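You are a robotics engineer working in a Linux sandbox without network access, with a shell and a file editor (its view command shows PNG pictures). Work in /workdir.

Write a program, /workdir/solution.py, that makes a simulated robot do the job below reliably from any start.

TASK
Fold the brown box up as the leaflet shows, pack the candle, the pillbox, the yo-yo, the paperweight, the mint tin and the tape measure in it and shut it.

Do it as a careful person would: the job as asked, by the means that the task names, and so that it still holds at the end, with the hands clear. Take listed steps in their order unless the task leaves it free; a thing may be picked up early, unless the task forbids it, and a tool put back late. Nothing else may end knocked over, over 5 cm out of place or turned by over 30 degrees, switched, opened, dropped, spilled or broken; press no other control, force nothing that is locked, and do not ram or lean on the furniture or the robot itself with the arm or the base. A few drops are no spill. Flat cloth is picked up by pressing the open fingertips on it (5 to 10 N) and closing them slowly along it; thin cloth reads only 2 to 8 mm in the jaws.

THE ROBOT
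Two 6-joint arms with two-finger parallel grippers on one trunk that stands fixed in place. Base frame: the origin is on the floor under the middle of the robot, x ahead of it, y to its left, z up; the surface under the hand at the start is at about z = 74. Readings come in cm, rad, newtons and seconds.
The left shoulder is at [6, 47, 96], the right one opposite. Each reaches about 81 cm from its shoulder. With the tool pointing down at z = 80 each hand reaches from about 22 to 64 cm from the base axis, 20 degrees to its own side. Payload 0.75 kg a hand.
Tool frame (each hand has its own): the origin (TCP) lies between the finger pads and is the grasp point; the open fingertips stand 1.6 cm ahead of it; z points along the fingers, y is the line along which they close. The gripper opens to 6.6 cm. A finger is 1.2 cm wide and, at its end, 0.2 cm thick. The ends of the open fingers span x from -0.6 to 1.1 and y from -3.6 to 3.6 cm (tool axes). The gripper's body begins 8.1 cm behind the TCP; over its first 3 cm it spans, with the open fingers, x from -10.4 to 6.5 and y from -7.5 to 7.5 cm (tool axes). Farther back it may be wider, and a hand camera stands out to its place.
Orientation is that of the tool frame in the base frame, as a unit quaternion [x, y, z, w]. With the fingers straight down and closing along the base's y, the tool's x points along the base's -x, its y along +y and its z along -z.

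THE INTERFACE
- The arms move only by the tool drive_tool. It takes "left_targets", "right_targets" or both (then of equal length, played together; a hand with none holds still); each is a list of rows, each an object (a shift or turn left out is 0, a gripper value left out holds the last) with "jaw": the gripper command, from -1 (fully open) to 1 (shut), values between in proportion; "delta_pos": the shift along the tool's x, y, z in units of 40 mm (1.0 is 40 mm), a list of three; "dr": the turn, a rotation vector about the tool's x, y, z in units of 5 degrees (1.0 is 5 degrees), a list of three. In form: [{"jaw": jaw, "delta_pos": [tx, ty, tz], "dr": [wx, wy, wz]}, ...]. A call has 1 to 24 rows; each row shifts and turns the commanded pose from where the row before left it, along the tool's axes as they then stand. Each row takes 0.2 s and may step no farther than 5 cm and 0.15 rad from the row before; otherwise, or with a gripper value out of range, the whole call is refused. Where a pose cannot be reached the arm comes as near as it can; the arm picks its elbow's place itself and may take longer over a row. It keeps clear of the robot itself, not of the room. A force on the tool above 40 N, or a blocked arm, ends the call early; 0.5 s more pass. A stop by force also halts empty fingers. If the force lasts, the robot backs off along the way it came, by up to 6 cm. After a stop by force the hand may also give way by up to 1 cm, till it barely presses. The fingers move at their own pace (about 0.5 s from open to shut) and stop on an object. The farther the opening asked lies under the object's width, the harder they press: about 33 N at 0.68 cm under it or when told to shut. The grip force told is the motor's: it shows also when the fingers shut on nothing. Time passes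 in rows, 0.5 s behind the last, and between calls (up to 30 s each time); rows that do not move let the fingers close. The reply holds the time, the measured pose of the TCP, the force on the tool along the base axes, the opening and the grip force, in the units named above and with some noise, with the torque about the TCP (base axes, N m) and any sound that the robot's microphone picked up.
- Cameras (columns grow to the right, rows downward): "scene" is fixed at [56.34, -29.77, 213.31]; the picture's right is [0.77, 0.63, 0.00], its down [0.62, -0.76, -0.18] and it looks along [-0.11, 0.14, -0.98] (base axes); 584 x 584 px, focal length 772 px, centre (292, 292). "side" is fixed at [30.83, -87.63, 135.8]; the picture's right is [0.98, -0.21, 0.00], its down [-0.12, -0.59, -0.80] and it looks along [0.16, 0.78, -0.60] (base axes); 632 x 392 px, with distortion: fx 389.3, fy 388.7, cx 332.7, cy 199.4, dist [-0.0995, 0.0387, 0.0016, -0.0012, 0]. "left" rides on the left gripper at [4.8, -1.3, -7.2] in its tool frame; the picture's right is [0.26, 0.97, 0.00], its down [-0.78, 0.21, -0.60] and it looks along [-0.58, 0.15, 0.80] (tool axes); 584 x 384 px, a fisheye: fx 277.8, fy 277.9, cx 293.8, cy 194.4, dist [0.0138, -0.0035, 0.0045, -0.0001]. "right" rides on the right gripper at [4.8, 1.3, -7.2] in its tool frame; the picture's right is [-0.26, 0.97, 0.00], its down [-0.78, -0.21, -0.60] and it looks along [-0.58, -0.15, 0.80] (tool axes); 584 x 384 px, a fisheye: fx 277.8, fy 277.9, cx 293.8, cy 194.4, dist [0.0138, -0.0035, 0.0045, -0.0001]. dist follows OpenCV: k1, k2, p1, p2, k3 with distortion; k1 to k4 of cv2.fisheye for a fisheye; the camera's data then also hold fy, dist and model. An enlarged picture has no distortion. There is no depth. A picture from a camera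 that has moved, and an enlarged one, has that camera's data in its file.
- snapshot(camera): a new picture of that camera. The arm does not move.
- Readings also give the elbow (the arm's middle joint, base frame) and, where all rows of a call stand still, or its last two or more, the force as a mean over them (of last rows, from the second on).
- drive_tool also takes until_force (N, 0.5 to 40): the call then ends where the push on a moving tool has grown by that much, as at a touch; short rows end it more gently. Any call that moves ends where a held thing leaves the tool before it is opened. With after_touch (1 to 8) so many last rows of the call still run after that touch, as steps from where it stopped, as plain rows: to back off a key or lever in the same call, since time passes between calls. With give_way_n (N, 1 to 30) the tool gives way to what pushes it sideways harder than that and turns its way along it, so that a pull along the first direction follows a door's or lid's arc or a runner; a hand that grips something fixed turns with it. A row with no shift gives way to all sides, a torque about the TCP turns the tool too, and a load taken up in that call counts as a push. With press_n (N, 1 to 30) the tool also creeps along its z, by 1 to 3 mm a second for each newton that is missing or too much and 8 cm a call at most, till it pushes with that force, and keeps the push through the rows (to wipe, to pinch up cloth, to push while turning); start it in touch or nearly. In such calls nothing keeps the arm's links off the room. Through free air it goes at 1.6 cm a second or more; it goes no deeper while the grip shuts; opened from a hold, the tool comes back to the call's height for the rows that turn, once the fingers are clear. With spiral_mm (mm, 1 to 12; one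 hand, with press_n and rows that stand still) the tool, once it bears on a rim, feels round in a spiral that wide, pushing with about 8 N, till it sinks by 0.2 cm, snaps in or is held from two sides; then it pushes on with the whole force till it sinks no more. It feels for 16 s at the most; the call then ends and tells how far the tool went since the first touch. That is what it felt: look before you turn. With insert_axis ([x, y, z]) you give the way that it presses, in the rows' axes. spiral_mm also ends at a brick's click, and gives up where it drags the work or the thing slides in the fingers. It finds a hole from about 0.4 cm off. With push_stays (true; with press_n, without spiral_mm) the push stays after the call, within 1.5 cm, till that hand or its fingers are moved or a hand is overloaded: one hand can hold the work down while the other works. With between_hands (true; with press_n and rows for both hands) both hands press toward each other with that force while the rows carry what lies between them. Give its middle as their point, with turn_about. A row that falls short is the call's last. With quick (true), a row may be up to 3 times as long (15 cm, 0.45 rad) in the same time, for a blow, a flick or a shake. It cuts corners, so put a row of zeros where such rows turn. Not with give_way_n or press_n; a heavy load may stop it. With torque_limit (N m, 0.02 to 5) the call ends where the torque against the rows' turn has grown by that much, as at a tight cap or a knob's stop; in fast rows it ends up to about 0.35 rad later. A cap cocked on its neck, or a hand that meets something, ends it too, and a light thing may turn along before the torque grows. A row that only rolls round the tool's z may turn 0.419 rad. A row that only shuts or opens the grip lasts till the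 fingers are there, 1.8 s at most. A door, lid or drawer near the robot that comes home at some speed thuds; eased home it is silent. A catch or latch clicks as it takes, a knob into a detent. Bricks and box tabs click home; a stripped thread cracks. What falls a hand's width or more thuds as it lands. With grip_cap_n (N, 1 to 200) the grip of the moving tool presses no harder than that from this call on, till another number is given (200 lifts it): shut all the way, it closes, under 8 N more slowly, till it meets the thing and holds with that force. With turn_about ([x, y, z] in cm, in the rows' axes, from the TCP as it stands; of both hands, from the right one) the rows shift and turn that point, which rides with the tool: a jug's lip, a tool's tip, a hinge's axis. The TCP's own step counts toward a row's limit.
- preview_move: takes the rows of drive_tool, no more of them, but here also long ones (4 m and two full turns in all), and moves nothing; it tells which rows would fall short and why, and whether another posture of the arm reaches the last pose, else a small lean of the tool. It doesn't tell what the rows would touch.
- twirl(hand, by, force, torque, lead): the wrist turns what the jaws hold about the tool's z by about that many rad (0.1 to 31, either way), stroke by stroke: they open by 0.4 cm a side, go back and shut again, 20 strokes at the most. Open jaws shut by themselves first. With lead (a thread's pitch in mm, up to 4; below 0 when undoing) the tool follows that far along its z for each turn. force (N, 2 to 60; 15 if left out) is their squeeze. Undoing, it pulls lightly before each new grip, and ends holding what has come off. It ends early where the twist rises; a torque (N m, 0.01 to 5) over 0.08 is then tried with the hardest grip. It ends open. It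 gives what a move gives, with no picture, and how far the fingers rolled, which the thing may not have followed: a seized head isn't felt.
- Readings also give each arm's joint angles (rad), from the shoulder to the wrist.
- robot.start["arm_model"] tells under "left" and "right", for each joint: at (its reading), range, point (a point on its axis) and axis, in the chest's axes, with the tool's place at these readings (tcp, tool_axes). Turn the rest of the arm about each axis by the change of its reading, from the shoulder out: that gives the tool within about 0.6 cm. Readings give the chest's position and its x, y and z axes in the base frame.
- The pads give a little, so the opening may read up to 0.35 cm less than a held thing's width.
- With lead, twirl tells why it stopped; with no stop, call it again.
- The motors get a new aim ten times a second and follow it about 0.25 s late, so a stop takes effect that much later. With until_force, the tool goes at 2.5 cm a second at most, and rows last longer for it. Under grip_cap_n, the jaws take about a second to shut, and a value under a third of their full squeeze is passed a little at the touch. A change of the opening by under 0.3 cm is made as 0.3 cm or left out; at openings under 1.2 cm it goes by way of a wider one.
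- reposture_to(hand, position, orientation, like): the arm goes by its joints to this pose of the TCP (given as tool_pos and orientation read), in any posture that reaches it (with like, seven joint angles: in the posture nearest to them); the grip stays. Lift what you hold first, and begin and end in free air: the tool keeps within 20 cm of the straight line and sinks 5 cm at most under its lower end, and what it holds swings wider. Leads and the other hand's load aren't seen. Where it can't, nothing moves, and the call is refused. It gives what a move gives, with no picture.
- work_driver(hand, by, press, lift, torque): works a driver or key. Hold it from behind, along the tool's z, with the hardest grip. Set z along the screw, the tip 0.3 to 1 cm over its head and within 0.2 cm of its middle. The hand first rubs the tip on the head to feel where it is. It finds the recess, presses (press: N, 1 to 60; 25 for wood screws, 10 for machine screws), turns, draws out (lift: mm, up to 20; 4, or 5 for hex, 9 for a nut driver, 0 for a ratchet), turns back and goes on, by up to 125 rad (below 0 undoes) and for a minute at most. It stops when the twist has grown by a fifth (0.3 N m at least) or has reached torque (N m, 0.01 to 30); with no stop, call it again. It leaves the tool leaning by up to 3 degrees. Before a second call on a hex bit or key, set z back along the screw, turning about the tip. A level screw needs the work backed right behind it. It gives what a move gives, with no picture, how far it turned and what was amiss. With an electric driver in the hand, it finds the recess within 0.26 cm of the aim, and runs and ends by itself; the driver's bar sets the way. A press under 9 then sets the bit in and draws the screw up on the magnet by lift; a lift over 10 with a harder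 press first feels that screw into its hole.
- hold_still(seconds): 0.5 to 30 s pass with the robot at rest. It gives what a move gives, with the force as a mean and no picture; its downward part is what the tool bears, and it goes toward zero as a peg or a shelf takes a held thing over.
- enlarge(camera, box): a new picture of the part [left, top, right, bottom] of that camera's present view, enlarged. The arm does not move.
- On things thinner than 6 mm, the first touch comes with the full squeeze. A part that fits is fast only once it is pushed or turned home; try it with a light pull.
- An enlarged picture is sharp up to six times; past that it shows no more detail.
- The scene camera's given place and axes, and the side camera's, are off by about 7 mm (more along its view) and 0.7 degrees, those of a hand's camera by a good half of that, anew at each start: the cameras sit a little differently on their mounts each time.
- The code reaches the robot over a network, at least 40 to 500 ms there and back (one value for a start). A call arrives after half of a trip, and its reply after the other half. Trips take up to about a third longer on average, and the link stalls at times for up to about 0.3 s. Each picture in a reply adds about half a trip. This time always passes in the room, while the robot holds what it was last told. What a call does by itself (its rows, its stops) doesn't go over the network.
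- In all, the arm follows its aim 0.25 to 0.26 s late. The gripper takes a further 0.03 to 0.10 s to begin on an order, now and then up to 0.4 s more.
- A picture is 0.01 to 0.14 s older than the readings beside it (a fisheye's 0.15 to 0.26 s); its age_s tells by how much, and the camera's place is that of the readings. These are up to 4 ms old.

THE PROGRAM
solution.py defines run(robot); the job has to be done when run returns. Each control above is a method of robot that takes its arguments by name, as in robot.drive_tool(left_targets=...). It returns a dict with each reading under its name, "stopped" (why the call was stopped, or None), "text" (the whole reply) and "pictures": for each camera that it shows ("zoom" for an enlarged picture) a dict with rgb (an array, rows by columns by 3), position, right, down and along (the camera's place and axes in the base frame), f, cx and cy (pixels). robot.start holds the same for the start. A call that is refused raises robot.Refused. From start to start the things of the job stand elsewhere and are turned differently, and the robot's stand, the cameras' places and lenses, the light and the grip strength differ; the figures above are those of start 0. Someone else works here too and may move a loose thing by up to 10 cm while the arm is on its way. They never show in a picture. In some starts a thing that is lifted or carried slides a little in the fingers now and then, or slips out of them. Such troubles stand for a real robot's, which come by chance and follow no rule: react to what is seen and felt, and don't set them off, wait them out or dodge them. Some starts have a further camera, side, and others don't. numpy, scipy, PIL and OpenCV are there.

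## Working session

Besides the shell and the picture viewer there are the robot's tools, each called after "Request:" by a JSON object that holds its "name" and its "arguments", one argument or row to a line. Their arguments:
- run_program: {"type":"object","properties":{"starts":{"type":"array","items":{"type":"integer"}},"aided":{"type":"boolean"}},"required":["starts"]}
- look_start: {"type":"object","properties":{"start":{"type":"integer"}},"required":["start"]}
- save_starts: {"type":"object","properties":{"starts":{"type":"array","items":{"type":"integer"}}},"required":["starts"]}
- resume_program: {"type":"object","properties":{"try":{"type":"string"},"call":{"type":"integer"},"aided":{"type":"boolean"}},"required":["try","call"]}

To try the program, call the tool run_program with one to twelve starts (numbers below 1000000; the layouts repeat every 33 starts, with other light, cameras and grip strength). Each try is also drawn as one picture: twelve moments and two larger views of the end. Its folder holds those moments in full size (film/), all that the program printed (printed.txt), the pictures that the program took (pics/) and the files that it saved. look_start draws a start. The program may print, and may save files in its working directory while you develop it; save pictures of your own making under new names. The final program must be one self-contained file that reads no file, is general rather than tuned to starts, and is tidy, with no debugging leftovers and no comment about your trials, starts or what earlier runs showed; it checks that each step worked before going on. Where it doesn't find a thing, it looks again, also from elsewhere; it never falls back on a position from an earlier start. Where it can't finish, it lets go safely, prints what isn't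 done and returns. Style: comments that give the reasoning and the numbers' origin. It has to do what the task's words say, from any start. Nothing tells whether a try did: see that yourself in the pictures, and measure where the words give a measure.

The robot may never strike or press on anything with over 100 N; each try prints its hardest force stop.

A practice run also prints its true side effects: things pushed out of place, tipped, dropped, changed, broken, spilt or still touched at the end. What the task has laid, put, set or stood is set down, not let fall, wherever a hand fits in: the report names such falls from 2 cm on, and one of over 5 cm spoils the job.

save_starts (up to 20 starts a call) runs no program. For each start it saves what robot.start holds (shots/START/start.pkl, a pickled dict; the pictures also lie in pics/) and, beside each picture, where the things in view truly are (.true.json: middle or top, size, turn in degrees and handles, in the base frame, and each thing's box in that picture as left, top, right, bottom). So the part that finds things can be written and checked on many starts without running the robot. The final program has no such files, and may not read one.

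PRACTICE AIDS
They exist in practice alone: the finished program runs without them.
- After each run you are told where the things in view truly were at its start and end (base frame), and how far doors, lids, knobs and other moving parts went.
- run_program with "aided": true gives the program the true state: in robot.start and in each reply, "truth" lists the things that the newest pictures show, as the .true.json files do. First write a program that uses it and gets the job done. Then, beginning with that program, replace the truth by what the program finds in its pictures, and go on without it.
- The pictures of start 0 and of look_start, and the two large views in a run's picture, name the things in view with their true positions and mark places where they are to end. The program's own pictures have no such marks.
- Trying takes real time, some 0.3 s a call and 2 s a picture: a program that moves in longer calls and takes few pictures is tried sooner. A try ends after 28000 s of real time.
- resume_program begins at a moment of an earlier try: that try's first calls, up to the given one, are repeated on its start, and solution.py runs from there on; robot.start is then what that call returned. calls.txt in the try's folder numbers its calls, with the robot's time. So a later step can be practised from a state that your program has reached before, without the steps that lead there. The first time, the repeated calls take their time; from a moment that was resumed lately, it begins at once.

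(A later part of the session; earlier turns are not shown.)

```bash
cd /workdir; cat s/a_geo.py s/b_arms.py
```

```text
"""Fold a roll-end mailer box from its flat blank, pack six things in it and shut it.

Lengths are in cm, forces in N, angles in degrees unless they are joint angles or named as radians.

The job follows the leaflet: side walls, ears, front wall, inner wall into its slots, lid wings and tuck,
back wall; then the things go in and the lid is shut. Every step runs in a loop of look, check, act, so a
step that did not take, or a thing that was moved, is simply met again from what the pictures show.

Two facts shape all the folding. The creases are stiffer than the blank is heavy, so a flap only folds
while something holds the card beside its crease. And a crease springs back to about 0.55 of the angle it
was bent to, less 5 degrees, so a flap that has to stand upright is first bent nearly double.
"""
import copy
import re
from typing import NamedTuple, Optional

import cv2
import numpy as np
from scipy.optimize import least_squares
from scipy.spatial.transform import Rotation

# ------------------------------------------------------------------------------------------------ geometry

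X, Y, UP = np.eye(3)
TABLE = 74.0    # height of the table top in the base frame
TIP = 1.75      # from the TCP to where the fingertips bear on a surface
WIDE = 6.6      # the gripper's full opening


def vec(*values):
    return np.array(values, float)


def unit(v):
    return v / np.linalg.norm(v, axis=-1, keepdims=True)


def sin(degrees):
    return np.sin(np.radians(degrees))


def cos(degrees):
    return np.cos(np.radians(degrees))


def spin(rotation_vector):
    return Rotation.from_rotvec(rotation_vector).as_matrix()


def rotation_vector(matrix):
    return Rotation.from_matrix(matrix).as_rotvec()


def turn(axis, degrees):
    """Rotation matrix, or a stack of them for an array of angles."""
    return spin(np.multiply.outer(np.radians(degrees), axis))


class Pose(NamedTuple):
    """Place and axes of the tool, with the opening to ask for there (None keeps the last)."""
    p: np.ndarray
    R: np.ndarray
    opening: Optional[float] = None

    def shifted(self, by):
        return self._replace(p=self.p + by)

    def turned(self, rotation, about):
        return self._replace(p=about + rotation @ (self.p - about), R=rotation @ self.R)

    def pitched(self, degrees, about):
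        """Leant about the closing line, which leaves the pads' planes as they are."""
        return self.turned(turn(self.R[:, 1], degrees), about)

    def opened(self, opening):
        return self._replace(opening=opening)

    @property
    def tips(self):
        """The point midway between the fingertips."""
        return self.p + self.R[:, 2] * TIP


def hand_at(tips, along, across, opening=None):
    """The pose whose fingers point `along`, close along `across` and end either side of `tips`."""
    return Pose(tips - along * TIP, np.c_[np.cross(across, along), across, along], opening)


def straddle(tip, out, roll, width, sign, opening=None):
    """One fingertip on `tip`, the other `width` away in the direction `out` raised by `roll`.

    `sign` picks between the two hand orientations that do this."""
    across = out * cos(roll) + UP * sin(roll)
    return hand_at(tip + across * width / 2, out * sin(roll) - UP * cos(roll), sign * across, opening)


def straddle_outer(tip, out, roll, width, sign, opening=None):
    """As `straddle`, but `tip` is the place of the outer fingertip."""
    return straddle(tip - (out * cos(roll) + UP * sin(roll)) * width, out, roll, width, sign, opening)


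# ----------------------------------------------------------------------------------------------- arm model
# Link lengths and joint ranges are those of robot.start["arm_model"]; the arms mirror each other.

SIDE = {"right": 1, "left": -1}
UPPER_ARM, FOREARM, HAND = vec(6, 0, 30), 30.0, 19.97
JOINT_RANGE = np.array([[-3.05, 3.05], [-1.81, 1.22], [0.04, 3.1], [-3.05, 3.05], [-1.83, 2.19],
                        [-3.05, 3.05]])
# Radians that each joint yields per N m; the drives are soft enough to press by aiming past a surface.
SOFTNESS = vec(6, 2.5, 2.5, 10, 14, 40) / 1000
# Radians that each joint hangs below its aim when the upper arm, the forearm or the hand stands out level.
DROOP = np.array([[0, 0, 0], [12.7, 12.3, 1.75], [0, 4.8, 0.7], [0, 0, 4.6], [0, 0, 4.6], [0, 0, 0]]) / 1000
# Radians by which friction leaves each joint short of its aim; the shoulder's share grows with its load.
DEAD_BAND, DEAD_BAND_PER_SAG = vec(2.2, 3, 6.5, 1.9, 3.4, 2.6) / 1000, vec(0, 0.54, 0, 0, 0, 0)
# Points on the hand's outline in tool axes: fingers, finger rail, hand camera and the larger camera housing.
HAND_OUTLINE = np.array([(x, s * y, z) for s in (1, -1) for x, y, z in (
    (0.3, 3.5, 1.6), (0, 4.8, -1.4), (0, 5.4, -2.8), (0, 6, -4.4), (2.5, 7.5, -7.3), (-2.5, 7.5, -7.3),
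    (6.2, 2, -6.6), (-10.7, 2.5, -9))])


def shoulder(hand):
    return vec(6, -47 * SIDE[hand], 96)


def linkage(hand, q):
    """Tool place and axes at these joint angles, with a point on each joint's axis and its direction."""
    mirror = SIDE[hand]
    p, R, points, axes = shoulder(hand), np.eye(3), [], []
    links = (0 * UP, UPPER_ARM, FOREARM * UP, 0 * UP, 0 * UP, HAND * UP)
    for angle, axis, link in zip(q, (mirror * UP, Y, Y, mirror * UP, Y, mirror * UP), links):
        points.append(p)
        axes.append(R @ axis)
        R = R @ spin(axis * angle)
        p = p + R @ link
    return p, R, np.array(points), np.array(axes)


def forward(hand, q):
    return Pose(*linkage(hand, q)[:2])


def inverse(hand, p, R):
    """Elbow-up joint angles for one pose or for arrays of poses; NaN where the arm is too short."""
    wrist = p - R[..., 2] * HAND - shoulder(hand)
    out = np.hypot(wrist[..., 0], wrist[..., 1])
    upper, kink = np.linalg.norm(UPPER_ARM), np.arctan2(UPPER_ARM[0], UPPER_ARM[2])
    with np.errstate(invalid="ignore"):
        elbow = np.arccos((out ** 2 + wrist[..., 2] ** 2 - upper ** 2 - FOREARM ** 2) / (2 * upper * FOREARM))
    heading = np.arctan2(wrist[..., 1], wrist[..., 0])
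    lift = np.arctan2(out, wrist[..., 2]) - np.arctan2(FOREARM * np.sin(elbow), upper + FOREARM * np.cos(elbow))
    ch, sh, cp, sp = np.cos(heading), np.sin(heading), np.cos(lift + elbow), np.sin(lift + elbow)
    forearm = np.stack([np.stack([ch * cp, sh * cp, -sp], -1), np.stack([-sh, ch, 0 * ch], -1),
                        np.stack([ch * sp, sh * sp, cp], -1)], -2)
    M, mirror = forearm @ R, SIDE[hand]
    return np.stack([mirror * heading, lift - kink, elbow + kink, mirror * np.arctan2(M[..., 1, 2], M[..., 0, 2]),
                     np.arccos(np.clip(M[..., 2, 2], -1, 1)),
                     mirror * np.arctan2(M[..., 2, 1], -M[..., 2, 0])], -1)


def body_of(hand, q, opening=WIDE):
    """Balls, as rows of centre and radius, that cover the arm and its hand."""
    p, R, points, _ = linkage(hand, q)
    links = [(*(a + (b - a) * k), 6.0) for a, b in ((points[1], points[2]), (points[2], points[4]))
             for k in np.linspace(0, 1, 7)]
    fingers = [(0.3, s * (opening / 2 + 0.27 * k), TIP - k, 0.9 + 0.3 * k) for s in (1, -1)
               for k in (0, 1, 2.2, 3.6, 5.2)]
    balls = np.array(fingers + [(0, 5, -9, 4), (0, -5, -9, 4), (0, 0, -13, 7), (-7.5, 0, -12, 5), (5, 0, -8, 2.5)])
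    return np.r_[links, np.c_[p + balls[:, :3] @ R.T, balls[:, 3]]]


def hidden_by(balls, eye, points):
    """Which of the points the balls hide from the eye."""
    centres, radii = balls[:, :3] - eye, balls[:, 3]
    squares = (centres ** 2).sum(1)
    along = unit(points - eye) @ centres.T
    return ((along > 0) & (squares - along ** 2 < radii ** 2) & (squares > (radii + 2) ** 2)).any(-1)


def gap_between(balls, others):
    return (np.linalg.norm(balls[:, None, :3] - others[:, :3], axis=-1) - balls[:, None, 3] - others[:, 3]).min()


def outline_of(p, R):
    return p[..., None, :] + HAND_OUTLINE @ np.swapaxes(R, -1, -2)


def ease(hand, p, R):
    """How much room, roughly in cm, the arm has to spare at these poses; below 0 it cannot work there.

    It keeps off the stretched elbow, the straight wrist, the joints' ends (the shoulder needs some travel
    left to press with) and the robot's own platform, which the robot refuses to come nearer than x = 18."""
    q = inverse(hand, p, R)
    stretch = 60.0 - np.linalg.norm(p - R[..., 2] * HAND - shoulder(hand), axis=-1)
    body = outline_of(p, R)
    platform = (body[..., 0] - np.where(body[..., 2] < 86, 19.3, 16)).min(-1)
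    joints = np.minimum.reduce([(1.15 - q[..., 1]) * 25, (q[..., 4] - 0.27) * 12, (2.1 - q[..., 4]) * 12,
                                (2.9 - abs(q[..., 3])) * 12, (2.95 - abs(q[..., 5])) * 12])
    return np.fmin(np.minimum(stretch, platform), joints)


def reaches(hand, poses, spare=0.0):
    return ease(hand, np.array([k.p for k in poses]), np.array([k.R for k in poses])).min() >= spare


def eased(hand, pose, about=None, spare=0.0):
    """The pose leant toward the shoulder, about the fingertips, just as far as it takes to reach it."""
    axis = unit(np.cross(pose.p - shoulder(hand), UP))
    leant = [pose.turned(turn(axis, k), pose.tips if about is None else about) for k in range(45)]
    room = ease(hand, np.array([k.p for k in leant]), np.array([k.R for k in leant]))
    return leant[np.argmax(np.minimum(room, spare))]


def sag_of(hand, q):
    """How far the arm's own weight turns each joint from its aim."""
    _, R, points, axes = linkage(hand, q)
    return np.cross(axes, DROOP @ unit(np.array([points[2] - points[1], points[4] - points[2], R[:, 2]]))) @ -UP


# -------------------------------------------------------------------------------------------------- motion

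class Snag(Exception):
    """A move ended early; the step backs off, looks and tries again."""


class Unfinished(Exception):
    """A step cannot be done."""


class Rig:
    """The robot, its newest readings and its two arms."""

    def __init__(self, robot):
        self.robot, self.reply, self.clicks = robot, robot.start, 0
        self.right, self.left = Arm(self, "right"), Arm(self, "left")
        self.arms = (self.right, self.left)

    def call(self, control, **arguments):
        self.reply = {**self.reply, **getattr(self.robot, control)(**arguments)}      # pictures come without readings
        for line in re.findall(r"heard:.*", self.reply["text"]):
            self.clicks += line.count("click")
        return self.reply

    def picture(self, camera, part=None):
        if part is None:
            picture = self.call("snapshot", camera=camera)["pictures"][camera]
        else:
            picture = self.call("enlarge", camera=camera, box=[int(k) for k in part])["pictures"]["zoom"]
        return Camera(picture, self.bodies())

    def bodies(self):
        return np.concatenate([arm.body() for arm in self.arms])


class Arm:
    """Moves a hand to true poses: it allows for the joints' zero errors, their friction and the wanted push."""

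    def __init__(self, rig, hand):
        self.rig, self.hand = rig, hand
        self.zero = np.zeros(6)         # true joint angles less their readings
        self.mount = np.zeros(6)        # error of the hand camera's given place and axes
        self.way = np.zeros(6)          # side of its dead band that each joint stands on, -1 to 1
        self.trim = np.zeros(3)         # shift of the aim that the last goal turned out to need
        self.push = np.zeros(3)         # force to exert, base axes
        self.opening, self.cap, self.cap_sent = WIDE, 200, 200
        self.sent = self.command()      # the commanded pose, from which rows count
        self.goal, self.aimed = self.pose(), self.joints()
        self.in_step = True             # whether `sent` is known to be what the robot holds
        self.loaded = False             # whether it carries a thing

    def read(self, name):
        return self.rig.reply[f"{self.hand}_{name}"]

    def reading(self):
        return Pose(vec(*self.read("tool_pos")), Rotation.from_quat(self.read("orientation")).as_matrix())

    def joints(self):
        return vec(*self.read("joint angles"))[[0, 1, 3, 4, 5, 6]]      # the third reading is no real joint

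    def pose(self):
        """The true pose; the tool reading adds the digits that the rounded joint readings lack."""
        q = self.joints()
        return forward(self.hand, q + self.zero).shifted(self.reading().p - forward(self.hand, q).p)

    def command(self):
        """The commanded pose, as the readings betray it: the hand hangs below it, 0.13 cm less for each newton."""
        here = self.reading()
        q = inverse(self.hand, here.p, here.R)
        return forward(self.hand, q - sag_of(self.hand, q)).shifted(-0.13 * self.read("ft_force")[2] * UP)

    def body(self):
        return body_of(self.hand, self.joints() + self.zero, self.read("width"))

    def is_up(self):
        return self.pose().tips[2] > TABLE + 8

    def sweep(self, pose):
        """Balls that cover the arm on its way to `pose`."""
        return np.concatenate([body_of(self.hand, q) for q in np.linspace(self.joints(), self.solve(pose), 5)])

    def solve(self, pose):
        q = inverse(self.hand, pose.p, pose.R)
        if np.isnan(q).any():
            raise Snag(f"a pose is out of the {self.hand} arm's reach")
        return q

    def aim(self, pose):
        """The pose to command so that the hand comes to `pose` and pushes as asked."""
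        q = self.solve(pose.shifted(self.trim))
        self.way = np.clip(self.way + (q - self.aimed) / 0.0012, -1, 1)
        p, _, points, axes = linkage(self.hand, q)
        give = SOFTNESS * (np.cross(axes, p - points) @ self.push) / 100
        # While pressing, the shoulder's dead band must stay taken up toward the push, or the push is lost.
        self.way[1] = np.clip(self.way[1] + give[1] / 0.003, -1, 1)
        sag = sag_of(self.hand, q)
        friction = (DEAD_BAND + DEAD_BAND_PER_SAG * abs(sag)) * self.way
        self.goal, self.aimed = pose.opened(None), q
        return forward(self.hand, np.clip(q - self.zero - sag + friction + give, *(JOINT_RANGE + (0.01, -0.01)).T))

    def rows_to(self, pose, quick):
        aim = self.aim(pose)
        if pose.opening is not None:
            self.opening = pose.opening
        shift, twist = aim.p - self.sent.p, rotation_vector(self.sent.R.T @ aim.R)
        count = int(max(np.linalg.norm(shift) / 4.8, np.linalg.norm(twist) / 0.148) / (3 if quick else 1)) + 1
        rows = [{"jaw": float(np.clip(1 - 2 * self.opening / WIDE, -1, 1)),
                 "delta_pos": list((self.sent.R @ spin(twist * k / count)).T @ shift / count / 4),
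                 "dr": list(np.degrees(twist) / count / 5)} for k in range(count)]
        self.sent = aim
        return rows

    def follow(self, poses, quick=False):
        """Pass through the poses, about one to a row."""
        poses = list(poses)
        for pose in poses:
            self.solve(pose.shifted(self.trim))
        while poses:
            rows, owners = [], []
            while poses and len(rows) < 20:
                more = self.rows_to(poses[0], quick)
                rows += more
                owners += [poses.pop(0)] * len(more)
            for first in range(0, len(rows), 24):
                row = self.send(rows[first:first + 24], quick)
                if row is not None:
                    poses = owners[first + row:] + poses
                    self.aimed = self.joints() + self.zero
                    break

    def send(self, rows, quick):
        """Run the rows. Returns the row to go on from if a harmless stop broke them off."""
        options = {"quick": True} if quick else {}
        if self.cap != self.cap_sent:
            options["grip_cap_n"] = self.cap_sent = self.cap
        reply = self.rig.call("drive_tool", **{f"{self.hand}_targets": rows}, **options)
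        if not reply["stopped"]:
            if "out of reach" in reply["text"]:
                self.in_step = False
                raise Snag(f"the {self.hand} hand fell short")
            return None
        # Any stop sets the command of both hands to where they stand, and so ends their pushes.
        for arm in self.rig.arms:
            arm.sent = arm.command()
        if "left the tool" in reply["stopped"] and not self.loaded:
            # A flap that slides out of a pinch is part of folding it.
            for arm in self.rig.arms:
                if arm is not self and arm.push.any():
                    arm.stay()
            return int(re.search(r"row (\d+)", reply["stopped"])[1]) - 1
        for arm in self.rig.arms:
            arm.stand()
        raise Snag(re.split(r"[;(]", reply["stopped"].split(": ", 1)[-1])[0].strip())

    def stand(self):
        """Take the present pose as the goal."""
        self.goal, self.aimed = self.pose(), self.joints() + self.zero
        self.push, self.trim = np.zeros(3), np.zeros(3)

    def straight(self, *stops, step=3.0, start=None):
        """Poses on straight lines through the stops."""
        poses, last = [], start or self.goal
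        for stop in stops:
            shift, twist = stop.p - last.p, rotation_vector(last.R.T @ stop.R)
            count = int(max(np.linalg.norm(shift) / step, np.linalg.norm(twist) / min(0.11, step / 20))) + 1
            poses += [Pose(last.p + shift * k, last.R @ spin(twist * k), stop.opening)
                      for k in np.arange(1, count + 1) / count]
            last = stop
        return poses

    def line(self, *stops, step=3.0):
        self.follow(self.straight(*stops, step=step))

    def travel(self, pose, height=9.0):
        """Go up till the fingertips are `height` over the table, across by the joints, and down to `pose`."""
        def lifted(k):
            return eased(self.hand, k.shifted(UP * max(0.0, TABLE + height - k.tips[2])), spare=-0.25)

        start, end = lifted(self.goal), lifted(pose)
        self.trim = self.trim / 2
        a, b = self.solve(start), self.solve(end)
        count = int(max(abs(b - a)[:3].sum() / 0.1, abs(b - a)[3:].max() / 0.3)) + 1
        across = [forward(self.hand, a + (b - a) * k / count).opened(pose.opening) for k in range(1, count + 1)]
        # Quick rows cut corners unless a still row stands in each; the last lets the arm come to rest.
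        rise = self.straight(start) + [start] if np.linalg.norm(start.p - self.goal.p) > 0.3 else []
        drop = [end] + self.straight(pose, start=end) if np.linalg.norm(end.p - pose.p) > 0.3 else []
        self.follow(rise + across + drop + [pose], quick=True)

    def stay(self, rows=1):
        self.follow([self.goal] * rows)

    def settle(self, within=0.1, tries=3):
        """Close the gap that friction leaves between goal and pose."""
        for _ in range(tries):
            gap = self.goal.p - self.pose().p
            if np.linalg.norm(gap) <= within:
                return
            self.trim = np.clip(self.trim + 0.8 * gap, -0.7, 0.7)       # a larger gap is a contact, not friction
            self.stay()

    def bear(self, reading):
        """Press down till the force reads so much; about 10 N of that is the shoulder's friction."""
        self.push = -UP * max(reading - 14, 4)
        self.stay(2)
        for _ in range(4):
            if self.pose().p[2] < self.goal.p[2] - 0.9:
                raise Snag("the fingertips found nothing to press on")
            missing = reading - self.read("ft_force")[2]
            if missing < 2.5:
                return
            self.push = self.push - UP * min(missing, 13) * 0.9
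            self.stay(2)

    def ease_off(self):
        """Press less where the force nears the 40 N at which the robot stops."""
        excess = np.linalg.norm(self.read("ft_force")) - 29
        self.push = self.push * np.clip(1 - excess / max(np.linalg.norm(self.push), 1), 0.6, 1)

    def unload(self, rise=0.0):
        """End the push before the hand moves on, or it would drag the card along."""
        if self.push.any() or rise:
            self.push = np.zeros(3)
            self.follow([self.goal.shifted(rise * UP)] * 2)

    def grip(self, opening, cap=200):
        self.opening, self.cap = opening, cap
        self.stay(2)
        return self.read("width")

    def back_off(self):
        """Let go and draw the fingers out along their own length, from wherever a move ended."""
        self.stand()
        here = self.pose()
        if here.tips[2] < TABLE + 14:
            # Opening a rolled hand jabs its lower fingertip downward, where it can stick in the card.
            self.unload(rise=0.3 + abs(here.R[2, 1]))
            self.grip(min(self.read("width") + 1.5, WIDE))
            out = self.goal.shifted(-3 * here.R[:, 2])
            self.line(eased(self.hand, out), eased(self.hand, out.shifted(7 * UP)))
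        if not self.in_step:
            # A row that fell short leaves the command unknown; a move by the joints sets it to the reading.
            here = self.reading()
            self.rig.call("reposture_to", hand=self.hand, position=list(here.p + UP),
                          orientation=list(Rotation.from_matrix(here.R).as_quat()), like=self.read("joint angles"))
            self.sent, self.in_step = self.command(), True
            self.stand()
```

```bash
cd /workdir; cat s/c_box.py s/d_cam.py; cat w/dev.py
```

```text
# ----------------------------------------------------------------------------------------------- box model
# Box frame: origin under the middle of the floor, Y toward the front wall, X toward the "far" side (the box
# is worked with its front to the robot's left). Outlines are measured on the flat blank.

CARD = 0.3                          # thickness; every hinge lies in the middle of it
HALF_WIDTH, HALF_DEPTH = 10.15, 8.65
WALL, ROLL_TOP, INNER_WALL, BACK_WALL, LID = 4.51, 0.67, 4.29, 4.57, 16.28     # hinge to hinge or edge
RIM = 4.8                           # height of the rolled front wall
ENDS = {"far": 1, "near": -1}


class Panel(NamedTuple):
    parent: Optional[str]
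    hinge: np.ndarray       # middle of the crease, on the flat blank
    out: np.ndarray         # direction from the crease to the free edge, on the flat blank
    outline: list           # counter-clockwise


def mirrored(points):
    return [(-x, y) for x, y in points[::-1]]


def blank_panels():
    def panel(parent, x, y, out, outline):
        return Panel(parent, vec(x, y, CARD / 2), out, outline)

    def across(parent, y, out, half):
        return panel(parent, 0, y, out, half + mirrored(half))

    panels = {
        "floor": across(None, 0, Y, [(10.15, -8.65), (10.15, 8.65)]),
        "front wall": across("floor", 8.65, Y, [(10.2, 8.65), (10.33, 9.25), (10.33, 13.16)]),
        "wall top": across("front wall", 13.16, Y, [(9.92, 13.16), (9.92, 13.83)]),
        "inner wall": across("wall top", 13.83, Y, [(9.92, 13.83), (9.62, 18.12), (7.37, 18.12), (7.18, 18.43),
                                                    (4.08, 18.43), (3.88, 18.12)]),
        "back wall": across("floor", -8.65, -Y, [(10.19, -13.22), (10.19, -8.65)]),
        "lid": across("back wall", -13.22, -Y, [(9.66, -29.5), (9.66, -13.22)]),
        "tuck": across("lid", -29.5, -Y, [(8.08, -33.24), (9.28, -29.5)]),
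    }
    for end, s in ENDS.items():
        flip = list if s > 0 else mirrored
        side = f"{end} side"
        panels[side] = panel("floor", 10.15 * s, 0, s * X, flip([(10.15, -8.3), (14.7, -8.3), (14.7, 8.3),
                                                                 (10.15, 8.3)]))
        panels[f"{end} front ear"] = panel(side, 12.5 * s, 8.3, Y, flip([
            (10.52, 8.3), (14.51, 8.3), (14.51, 12.2), (13.52, 14.17), (10.52, 14.17)]))
        panels[f"{end} back ear"] = panel(side, 12.5 * s, -8.3, -Y, flip([
            (10.52, -8.3), (10.52, -13.63), (13.52, -13.63), (14.51, -11.62), (14.51, -8.3)]))
        panels[f"{end} wing"] = panel("lid", 9.66 * s, -22.5, s * X, flip([
            (9.66, -13.8), (9.66, -28.95), (13.45, -27.45), (13.45, -17.93), (12.47, -16.05), (11.52, -14.78),
            (10.61, -14.08)]))
    return panels


PANELS = blank_panels()
NAMES = list(PANELS)
HINGES = NAMES[1:]
CELL, CORNER = 0.04, vec(-16, -35)      # grain and origin of the blank's raster


def blank_raster():
    """Which panel each point of the flat blank belongs to; -1 beside it."""
    raster = np.full((1400, 800), -1, np.int16)
    for k, panel in enumerate(PANELS.values()):
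        corners = ((np.array(panel.outline) - CORNER) / CELL - 0.5) * 16
        cv2.fillPoly(raster, [np.round(corners).astype(np.int32)], k, shift=4)
    return raster


RASTER = blank_raster()


def panel_under(xy):
    cells = np.clip((xy - CORNER) / CELL, 0, [799, 1399]).astype(int)
    return RASTER[cells[..., 1], cells[..., 0]]


def edge_samples(spacing=0.45):
    """Points along all cut edges and creases: panel, place, outward normal and the crease's hinge or 0."""
    samples = []
    for k, panel in enumerate(PANELS.values()):
        corners = np.array(panel.outline, float)
        for a, b in zip(corners, np.roll(corners, -1, 0)):
            length = np.linalg.norm(b - a)
            count, normal = int((length - 0.3) / spacing), vec(b[1] - a[1], a[0] - b[0]) / length
            for share in (np.arange(count) + 0.5) / max(count, 1):
                place = a + (b - a) * (0.15 + share * (length - 0.3)) / length
                beyond = panel_under(place + 0.08 * normal)
                if beyond < 0 or NAMES[beyond] == panel.parent or PANELS[NAMES[beyond]].parent == NAMES[k]:
                    samples.append((k, (*place, CARD / 2), (*normal, 0), max(k, beyond) * (beyond >= 0)))
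    return [np.array(column) for column in zip(*samples)]


EDGE_PANEL, EDGE_PLACE, EDGE_NORMAL, EDGE_HINGE = edge_samples()
# The rolled front wall holds itself, its ears and the sides square.
ROLLED = {"front wall": 90, "wall top": 83, "inner wall": 97, "far side": 90, "near side": 90,
          "far front ear": 90, "near front ear": 90}
# So do the walls hold all that hangs on the lid, once its tuck is in.
TUCKED = {"back wall": 88, "tuck": 88, "far wing": 90, "near wing": 90, "far back ear": 90, "near back ear": 90}


class Box:
    """Where the box stands and how far each crease is folded."""

    def __init__(self, origin, yaw, angles=None):
        self.origin, self.yaw = vec(*origin), float(yaw)
        self.angles = dict(angles or dict.fromkeys(HINGES, 0.0))

    def moved(self, origin, yaw):
        return Box(origin, yaw, self.angles)

    def put(self, pose):
        return self.moved(pose.p, np.degrees(np.arctan2(pose.R[1, 0], pose.R[0, 0])))

    def folded(self, angles):
        return Box(self.origin, self.yaw, {**self.angles, **angles})

    @property
    def R(self):
        return turn(UP, self.yaw)

    def point(self, local):
        return self.origin + local @ self.R.T

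    def local(self, point):
        return (point - self.origin) @ self.R

    def world(self, pose):
        return Pose(self.point(pose.p), self.R @ pose.R, pose.opening)

    def own(self, pose):
        return Pose(self.local(pose.p), self.R.T @ pose.R, pose.opening)

    def holds(self, point):
        return (abs(self.local(point)[:2]) < (HALF_WIDTH, HALF_DEPTH)).all()

    def frames(self):
        """For each panel the rotation and shift that take the flat blank's points to the base frame."""
        frames = {"floor": (self.R, self.origin)}
        for name in HINGES:
            panel = PANELS[name]
            R, t = frames[panel.parent]
            fold = turn(np.cross(panel.out, UP), self.angles[name])
            frames[name] = (R @ fold, t + R @ (panel.hinge - fold @ panel.hinge))
        return [np.array(column) for column in zip(*(frames[name] for name in NAMES))]

    def edges(self):
        R, t = self.frames()
        return np.einsum("nij,nj->ni", R[EDGE_PANEL], EDGE_PLACE) + t[EDGE_PANEL]

    def lines(self):
        """Every edge sample on the inner and then on the outer face, and the edge's direction there."""
        R = self.frames()[0][EDGE_PANEL]
        middle, out, face = self.edges(), np.einsum("nij,nj->ni", R, EDGE_NORMAL), R[..., 2]
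        # The inner faces of a folded crease meet short of the hinge.
        short = np.tan(np.radians(np.clip(self.edge_angles(), 0, 120) / 2))
        inner = middle + (face - out * short[:, None]) * CARD / 2
        return np.r_[inner, middle - face * CARD / 2], np.tile(np.cross(out, face), (2, 1))

    def edge_angles(self):
        return vec(0, *(self.angles[name] for name in HINGES))[EDGE_HINGE]

    def has(self, angles):
        return angles.items() <= self.angles.items()

    def loose_hinges(self):
        """The creases that are bent and free to swing."""
        held = HINGES if self.has(TUCKED) else ROLLED if self.has(ROLLED) else ()
        return [name for name in HINGES if self.angles[name] > 4 and name not in held]

    def cast(self, eye, rays):
        """How far each ray goes till it meets card, and the panel that it meets (-1: none)."""
        depth, met = np.full(rays.shape[:-1], np.inf), np.full(rays.shape[:-1], -1)
        for k, (R, t) in enumerate(zip(*self.frames())):
            start, along = (eye - t) @ R, rays @ R
            for face in (0.0, CARD / 2, CARD):
                reach = (face - start[2]) / (along[..., 2] + 1e-12)
                hit = (reach > 0) & (reach < depth) & (panel_under(start[:2] + reach[..., None] * along[..., :2]) == k)
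                depth[hit], met[hit] = reach[hit], k
        return depth, met

    def front_profile(self):
        """Joints of the front wall's strip as (y, z) from its hinge, and the direction of each piece."""
        slopes = np.cumsum([self.angles[name] for name in ("front wall", "wall top", "inner wall")])
        pieces = np.c_[cos(slopes), sin(slopes)] * vec(WALL, ROLL_TOP, INNER_WALL)[:, None]
        return np.cumsum(pieces, 0), slopes


# ------------------------------------------------------------------------------------------------- cameras

class Camera:
    """A picture with the lens and the pose of the camera that took it."""

    def __init__(self, picture, bodies):
        self.image, self.bodies = np.asarray(picture["rgb"], np.float32), bodies
        smooth = blur(self.image, 0.8)
        self.features = np.dstack([warmth(smooth), lightness(smooth)])
        self.p = vec(*picture["position"])
        u, _, v = np.linalg.svd(np.c_[picture["right"], picture["down"], picture["along"]])
        self.R = u @ v
        self.focal = vec(picture["f"], picture.get("fy", picture["f"]))
        self.centre = vec(picture["cx"], picture["cy"]) - 0.5       # pixel centres lie at whole numbers
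        self.fisheye = picture.get("model") == "fisheye"
        self.dist = vec(*picture.get("dist", [0] * 5))
        self.size = vec(*self.image.shape[1::-1])

    def placed(self, p, R):
        other = copy.copy(self)
        other.p, other.R = p, R
        return other

    def misses(self, points):
        """Which points lie outside the picture or behind the robot."""
        return ~self.shows(self.project(points)) | hidden_by(self.bodies, self.p, points)

    def widening(self, angle):
        return 1 + np.polyval(self.dist[3::-1], angle ** 2) * angle ** 2

    def project(self, points):
        v = (points - self.p) @ self.R
        if self.fisheye:
            off_axis = np.hypot(v[..., :1], v[..., 1:2]) + 1e-9
            angle = np.arctan2(off_axis, v[..., 2:])
            return v[..., :2] / off_axis * angle * self.widening(angle) * self.focal + self.centre
        return v[..., :2] / np.maximum(v[..., 2:], 1e-3) * self.focal + self.centre

    def rays(self, pixels):
        v = (pixels - self.centre) / self.focal
        if not self.fisheye:
            return unit(np.concatenate([v, np.ones_like(v[..., :1])], -1)) @ self.R.T
        angle = radius = np.linalg.norm(v, axis=-1, keepdims=True) + 1e-9
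        for _ in range(4):
            angle = radius / self.widening(angle)
        return np.concatenate([v / radius * np.sin(angle), np.cos(angle)], -1) @ self.R.T

    def shows(self, pixels, border=3):
        return ((pixels > border) & (pixels < self.size - 1 - border)).all(-1)

    def frame_round(self, points, spare=12):
        """The square part of the picture that holds these points."""
        pixels = self.project(points)
        low, high = pixels.min(0) - spare, pixels.max(0) + spare
        half = min(max((high - low).max(), self.size[0] / 6), self.size.min()) / 2
        middle = np.clip((low + high) / 2, half, self.size - half)
        return np.r_[middle - half, middle + half]


def sample(image, pixels, outside=0.0):
    """Bilinear samples at an array of pixel places of two or more dimensions."""
    return cv2.remap(image, pixels[..., 0].astype(np.float32), pixels[..., 1].astype(np.float32),
                     cv2.INTER_LINEAR, borderMode=cv2.BORDER_CONSTANT, borderValue=(outside,) * 3)


def blur(image, sigma):
    return cv2.GaussianBlur(image, (0, 0), sigma)


def disc(radius):
    return cv2.getStructuringElement(cv2.MORPH_ELLIPSE, (2 * radius + 1,) * 2)


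def morph(mask, operation, radius):
    return cv2.morphologyEx(mask.astype(np.uint8), operation, disc(radius)) > 0


def warmth(image):
    """Red against blue, free of brightness: about 0.6 on card, 0 on the table and the robot, below on blue."""
    return np.log((image[..., 0] + 8) / (image[..., 2] + 8))


def lightness(image):
    return np.log(image.mean(-1) + 8)


class Grid:
    """A level raster in the base frame; its rows run along y and its columns along x."""

    def __init__(self, low, high, cell):
        self.low, self.cell = vec(*low), cell
        self.xy = np.stack(np.meshgrid(*(np.arange(a, b, cell, float) for a, b in zip(low, high))), -1)

    def points(self, z):
        return np.concatenate([self.xy, np.full_like(self.xy[..., :1], z)], -1)

    def cells(self, points):
        return (points[..., :2] - self.low) / self.cell

    def look_up(self, values, points):
        cells = np.clip(np.round(self.cells(points)), 0, vec(*self.xy.shape[1::-1]) - 1).astype(int)
        return values[cells[..., 1], cells[..., 0]]

    def view(self, camera, z):
        """The picture as seen from straight above, true for whatever lies at height z."""
        points = self.points(z)
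        pixels = camera.project(points)
        pixels_per_cell = self.cell * camera.focal[0] / np.linalg.norm(points.mean((0, 1)) - camera.p)
        return sample(blur(camera.image, max(0.4 * pixels_per_cell, 0.5)), pixels)

    def distance_to(self, mask):
        """Signed distance in cm, negative inside the mask."""
        def outside(k):
            return cv2.distanceTransform((~k).astype(np.uint8), cv2.DIST_L2, 5)

        return np.clip((outside(mask) - outside(~mask)) * self.cell, -50, 50)


# =============================================================== DEV
import pickle, builtins, traceback, time, os
np.set_printoptions(precision=2, suppress=True, linewidth=200)
_log = open('out.txt', 'w')
def print(*a): builtins.print(*a, file=_log, flush=True)
def tname(h): return 'brown box ' + h.replace('far', 'left').replace('near', 'right').replace('wing', 'lid wing').replace('tuck', 'lid flap')
def short(h): return {'front wall': 'F', 'wall top': 'T', 'inner wall': 'I', 'back wall': 'B', 'lid': 'L', 'tuck': 'K'}.get(h) or ''.join(w[0] for w in h.split())
_call = Rig.call
def call(self, control, **k):
    r = _call(self, control, **k); self.n = getattr(self, 'n', 0) + 1
    if 'truth' in r:
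        self.newest = {x['name'] for x in r['truth']}; self.truth = {**getattr(self, 'truth', {}), **{x['name']: x for x in r['truth']}}
    if control == 'drive_tool' and r.get('stopped'): print('   STOP', self.n, r['stopped'][11:70]); builtins.print('STOP', r['stopped'], file=_trace)
    if 'out of reach' in r['text']: print('   ', self.n, [l[:200] for l in r['text'].split('\n') if 'out of reach' in l])
    for l in re.findall(r'heard:.*', r['text']): print('   ', self.n, l[:80])
    return r
Rig.call = call
_trace = open('trace.txt', 'w'); JOB = []
_send = Arm.send
def send(self, rows, quick):
    goal = self.goal
    try: return _send(self, rows, quick)
    finally:
        b = JOB[0].box; builtins.print(self.rig.n, f'{self.rig.reply["time_s"]:.0f}', self.hand[0], len(rows), 'Q' * quick, b.local(goal.tips), 'e', (self.pose().tips - goal.tips) @ b.R, 'F', vec(*self.read('ft_force')).round(), f'p{np.linalg.norm(self.push):.0f} w{self.opening:.1f}/{self.read("width")} f{self.read("finger_force")}',
            'way', self.way.round().astype(int), 't', self.trim.round(1), file=_trace, flush=True)
Arm.send = send
_pic = Rig.picture
def picture(self, camera, part=None):
    c = _pic(self, camera, part); c.raw = dict(next(iter(self.reply['pictures'].values()))); c.name = camera; return c
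Rig.picture = picture
def keep(c): return dict(raw=c.raw, p=c.p, R=c.R, bodies=c.bodies, name=c.name)
def plain(b): return (b.origin, b.yaw, dict(b.angles))
ARM = ('zero', 'mount', 'way', 'trim', 'aimed', 'push', 'opening', 'cap', 'cap_sent', 'in_step')
class Dev(Job):
    def __init__(self, robot):
        JOB.append(self); self.k = 0; self.tb = None; self.data = None
        if not RESUME:
            super().__init__(robot); self.whole.raw = robot.start['pictures']['scene']; self.whole.name = 'scene'; self.rig.n = 0
            self.rig.truth = {x['name']: x for x in robot.start.get('truth', [])}; return
        s = pickle.load(open('/workdir/runs/' + RESUME, 'rb')); robot.start['pictures'] = {'scene': s['whole']['raw']}
        super().__init__(robot); cam = lambda d: Camera(d['raw'], d['bodies']).placed(d['p'], d['R'])
        self.whole = cam(s['whole']); self.whole.raw = s['whole']['raw']; self.whole.name = 'scene'
        self.box, self.blank = Box(*s['box']), Box(*s['blank']); self.tb = s['tb']; self.saved = s['overviews']
        self.overviews = [cam(d) for d in s['overviews']]; self.map_room()
        names = [k.name for k in self.steps]; self.steps = self.steps[[k[:7] if s['step'][:7] == 'packing' or FROM else k for k in names].index(FROM[:7] or (s['step'][:7] if s['step'][:7] == 'packing' else s['step'])):]
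        self.rig.n, self.rig.truth, self.rig.clicks = s['n'], s['truth'], s['clicks']
        for h, a in self.arms.items():
            a.__dict__.update(s[h][0]); a.sent, a.goal = Pose(*s[h][1]), Pose(*s[h][2])
    def mark(self, step):
        s = dict(whole=keep(self.whole), box=plain(self.box), blank=plain(self.blank), tb=self.tb, step=step.name, n=self.rig.n, truth=self.rig.truth, clicks=self.rig.clicks,
                 overviews=self.saved if RESUME else [keep(c) for c in self.overviews])
        for h, a in self.arms.items(): s[h] = ({k: getattr(a, k) for k in ARM}, tuple(a.sent), tuple(a.goal))
        pickle.dump(s, open(f'state_{self.rig.n}.pkl', 'wb'))
    def true_box(self):
        T = self.rig.truth; t = T['brown box']; b = Box((*t['centre'][:2], TABLE), t['yaw'] % 360 - 180, {h: T.get(tname(h), {}).get('now', 0) for h in HINGES})
        if tname('lid') in T:
            p = b.local(vec(*T[tname('lid')]['pivot'])); a = np.degrees(np.arctan2(p[2] - .15, -8.65 - p[1])); b.angles['back wall'] = a if a > 4 else 0
        return b
    def store(self, kind, c, **more):
        self.k += 1
        pickle.dump(dict(kind=kind, cam=keep(c), box=plain(self.box), truth=self.rig.truth, newest=getattr(self.rig, 'newest', None), n=self.rig.n, tb=self.tb, **more), open(f'd{self.k:03d}_{kind}.pkl', 'wb'))
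    def scene(self, points=None):
        self.last = super().scene(points); return self.last
    def hand_view(self, arm):
        r = super().hand_view(arm); self.slant = r[0]; return r
    def look(self, hinges=()):
        before = plain(self.box)
        try: super().look(hinges)
        finally: self.store('look', self.last, before=before, hinges=hinges, slant=keep(self.slant))
        A = self.box.angles; t = self.true_box() if self.rig.truth else None
        fr = lambda h: t and tname('lid' if h == 'back wall' else h) in self.rig.newest
        off = lambda h: fr(h) and abs(t.angles[h] - A[h]) > 3
        print(f'  look {self.rig.n} t{self.rig.reply["time_s"]:.0f}', self.box.origin[:2].round(1), round(self.box.yaw), *(['err', np.r_[self.box.origin[:2] - t.origin[:2], self.box.yaw - t.yaw].round(1)] if t and VERBOSE else []),
              ' '.join(f'{short(h)}{A[h]:.0f}' + (f'/{t.angles[h]:.0f}' if fr(h) else '') for h in HINGES if h in hinges or abs(A[h] - before[2][h]) > 3 or off(h)))
    def box_has_moved(self):
        b = self.box; m = super().box_has_moved()
        if m: print('   glance', self.rig.n, (self.box.origin - b.origin)[:2], self.box.yaw - b.yaw); self.store('glance', self.last)
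        return m
    def find_things(self):
        self.mark(self.step); F = super().find_things(); self.store('things', self.last); T = self.rig.truth
        print('  things', ' '.join(f'{k.name[:4]}' + ('?' if k.name not in F else (str(self.box.local(F[k.name].foot)[:2].round(1)) if self.box.holds(F[k.name].foot) or VERBOSE > 1 else '') + (f' e{e:.1f}' if (e := np.linalg.norm(F[k.name].foot[:2] - T[k.name]['centre'][:2]) if k.name in T else 0) > .6 else '')) for k in KINDS))
        return F
    def note(self, text):
        if not self.rig.truth: return
        c = self.rig.picture('scene', self.whole.frame_round(self.box.point(vec(0, 3, 5) + np.array([[-12, -10, 0], [12, 10, 0], [-12, 10, 0], [12, -10, 0]])))); t = self.true_box()
        print('    ', text, ' '.join(f'{short(h)}{t.angles[h]:.0f}' for h in HINGES if tname(h) in self.rig.newest or h == 'back wall'), self.box.local(t.origin)[:2].round(1), 'tilt', self.rig.truth['brown box'].get('tilt'),
              'err', (self.right.pose().p - self.right.goal.p).round(1), self.box.local(self.left.pose().tips).round(1))
    def calibrate(self, arm):
        super().calibrate(arm); print('cal', arm.hand, len(self.sightings), np.degrees(arm.zero), arm.mount[:3], 't', self.rig.reply['time_s'])
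    def prepare(self):
        if not RESUME: super().prepare()
        self.begun = True
    def way(self, need):
        w = super().way(need); e = place_of(self.room, self.box).ease(need.hand, need.ways[w])[0]
        if e < .4 or w != next(iter(need.ways)): print('   way', need.hand[0], w, round(e, 1))
        return w
    def work_through(self, step, later):
        self.mark(step); print('STEP', self.rig.n, step.name)
        if UNTIL and step.name.startswith(UNTIL): raise SystemExit
        self.snags = 0; self.step = step
        if RESUME and FROM == 'packing+' and isinstance(step, Pack): step.set_in = {k.name for k in KINDS}
        super().work_through(step, later)
    def attempt(self, work, hinges=()):
        def w():
            try: work()
            except Snag:
                self.snags = getattr(self, 'snags', 0) + 1
                if self.snags > (6 if isinstance(getattr(self, 'step', 0), Pack) else 2) and VERBOSE > 1: print(traceback.format_exc()[-500:]); raise SystemExit
                raise
        super().attempt(w, hinges)
_carry = Carry.run
def carry_run(self, job, place): print('  carry to', place.origin[:2], place.yaw); _carry(self, job, place)
Carry.run = carry_run
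_take = Pack.take
def take(self, job, thing, move):
    R = move.pick.R; print('  move', job.rig.n, thing.kind.name, move.hand, thing.foot[:2].round(1), '->', move.put.tips[:2].round(1), 'pitch', round(np.degrees(np.arccos(min(-R[2, 2], 1)))), 'packs' * move.packs)
    try: m = _take(self, job, thing, move)
    finally: job.store('hand', job.slant, thing=(thing.kind.name, thing.foot, thing.heading))
    print('     seen', (m.pick.p - move.pick.p)[:2], 'w', job.arms[move.hand].read('width')); return m
Pack.take = take
def run(robot):
    try: Dev(robot).run()
    except SystemExit: pass
    except Exception: print(traceback.format_exc()[-900:])
def front_note(job, text, save=False):
    c = job.rig.picture('scene', job.whole.frame_round(job.box.point(np.array([[-10, 7, 2], [10, 10, 5.]])), 2)); T = job.rig.truth
    print('    ', text, ' '.join(f'{short(h)}{T[tname(h)]["now"]:.0f}' for h in HINGES if tname(h) in job.rig.newest), 'w', job.left.read('width'), job.left.read('finger_force'), 'tips', job.box.local(job.left.pose().tips), 'box', job.box.local(vec(*T['brown box']['centre'])))
```

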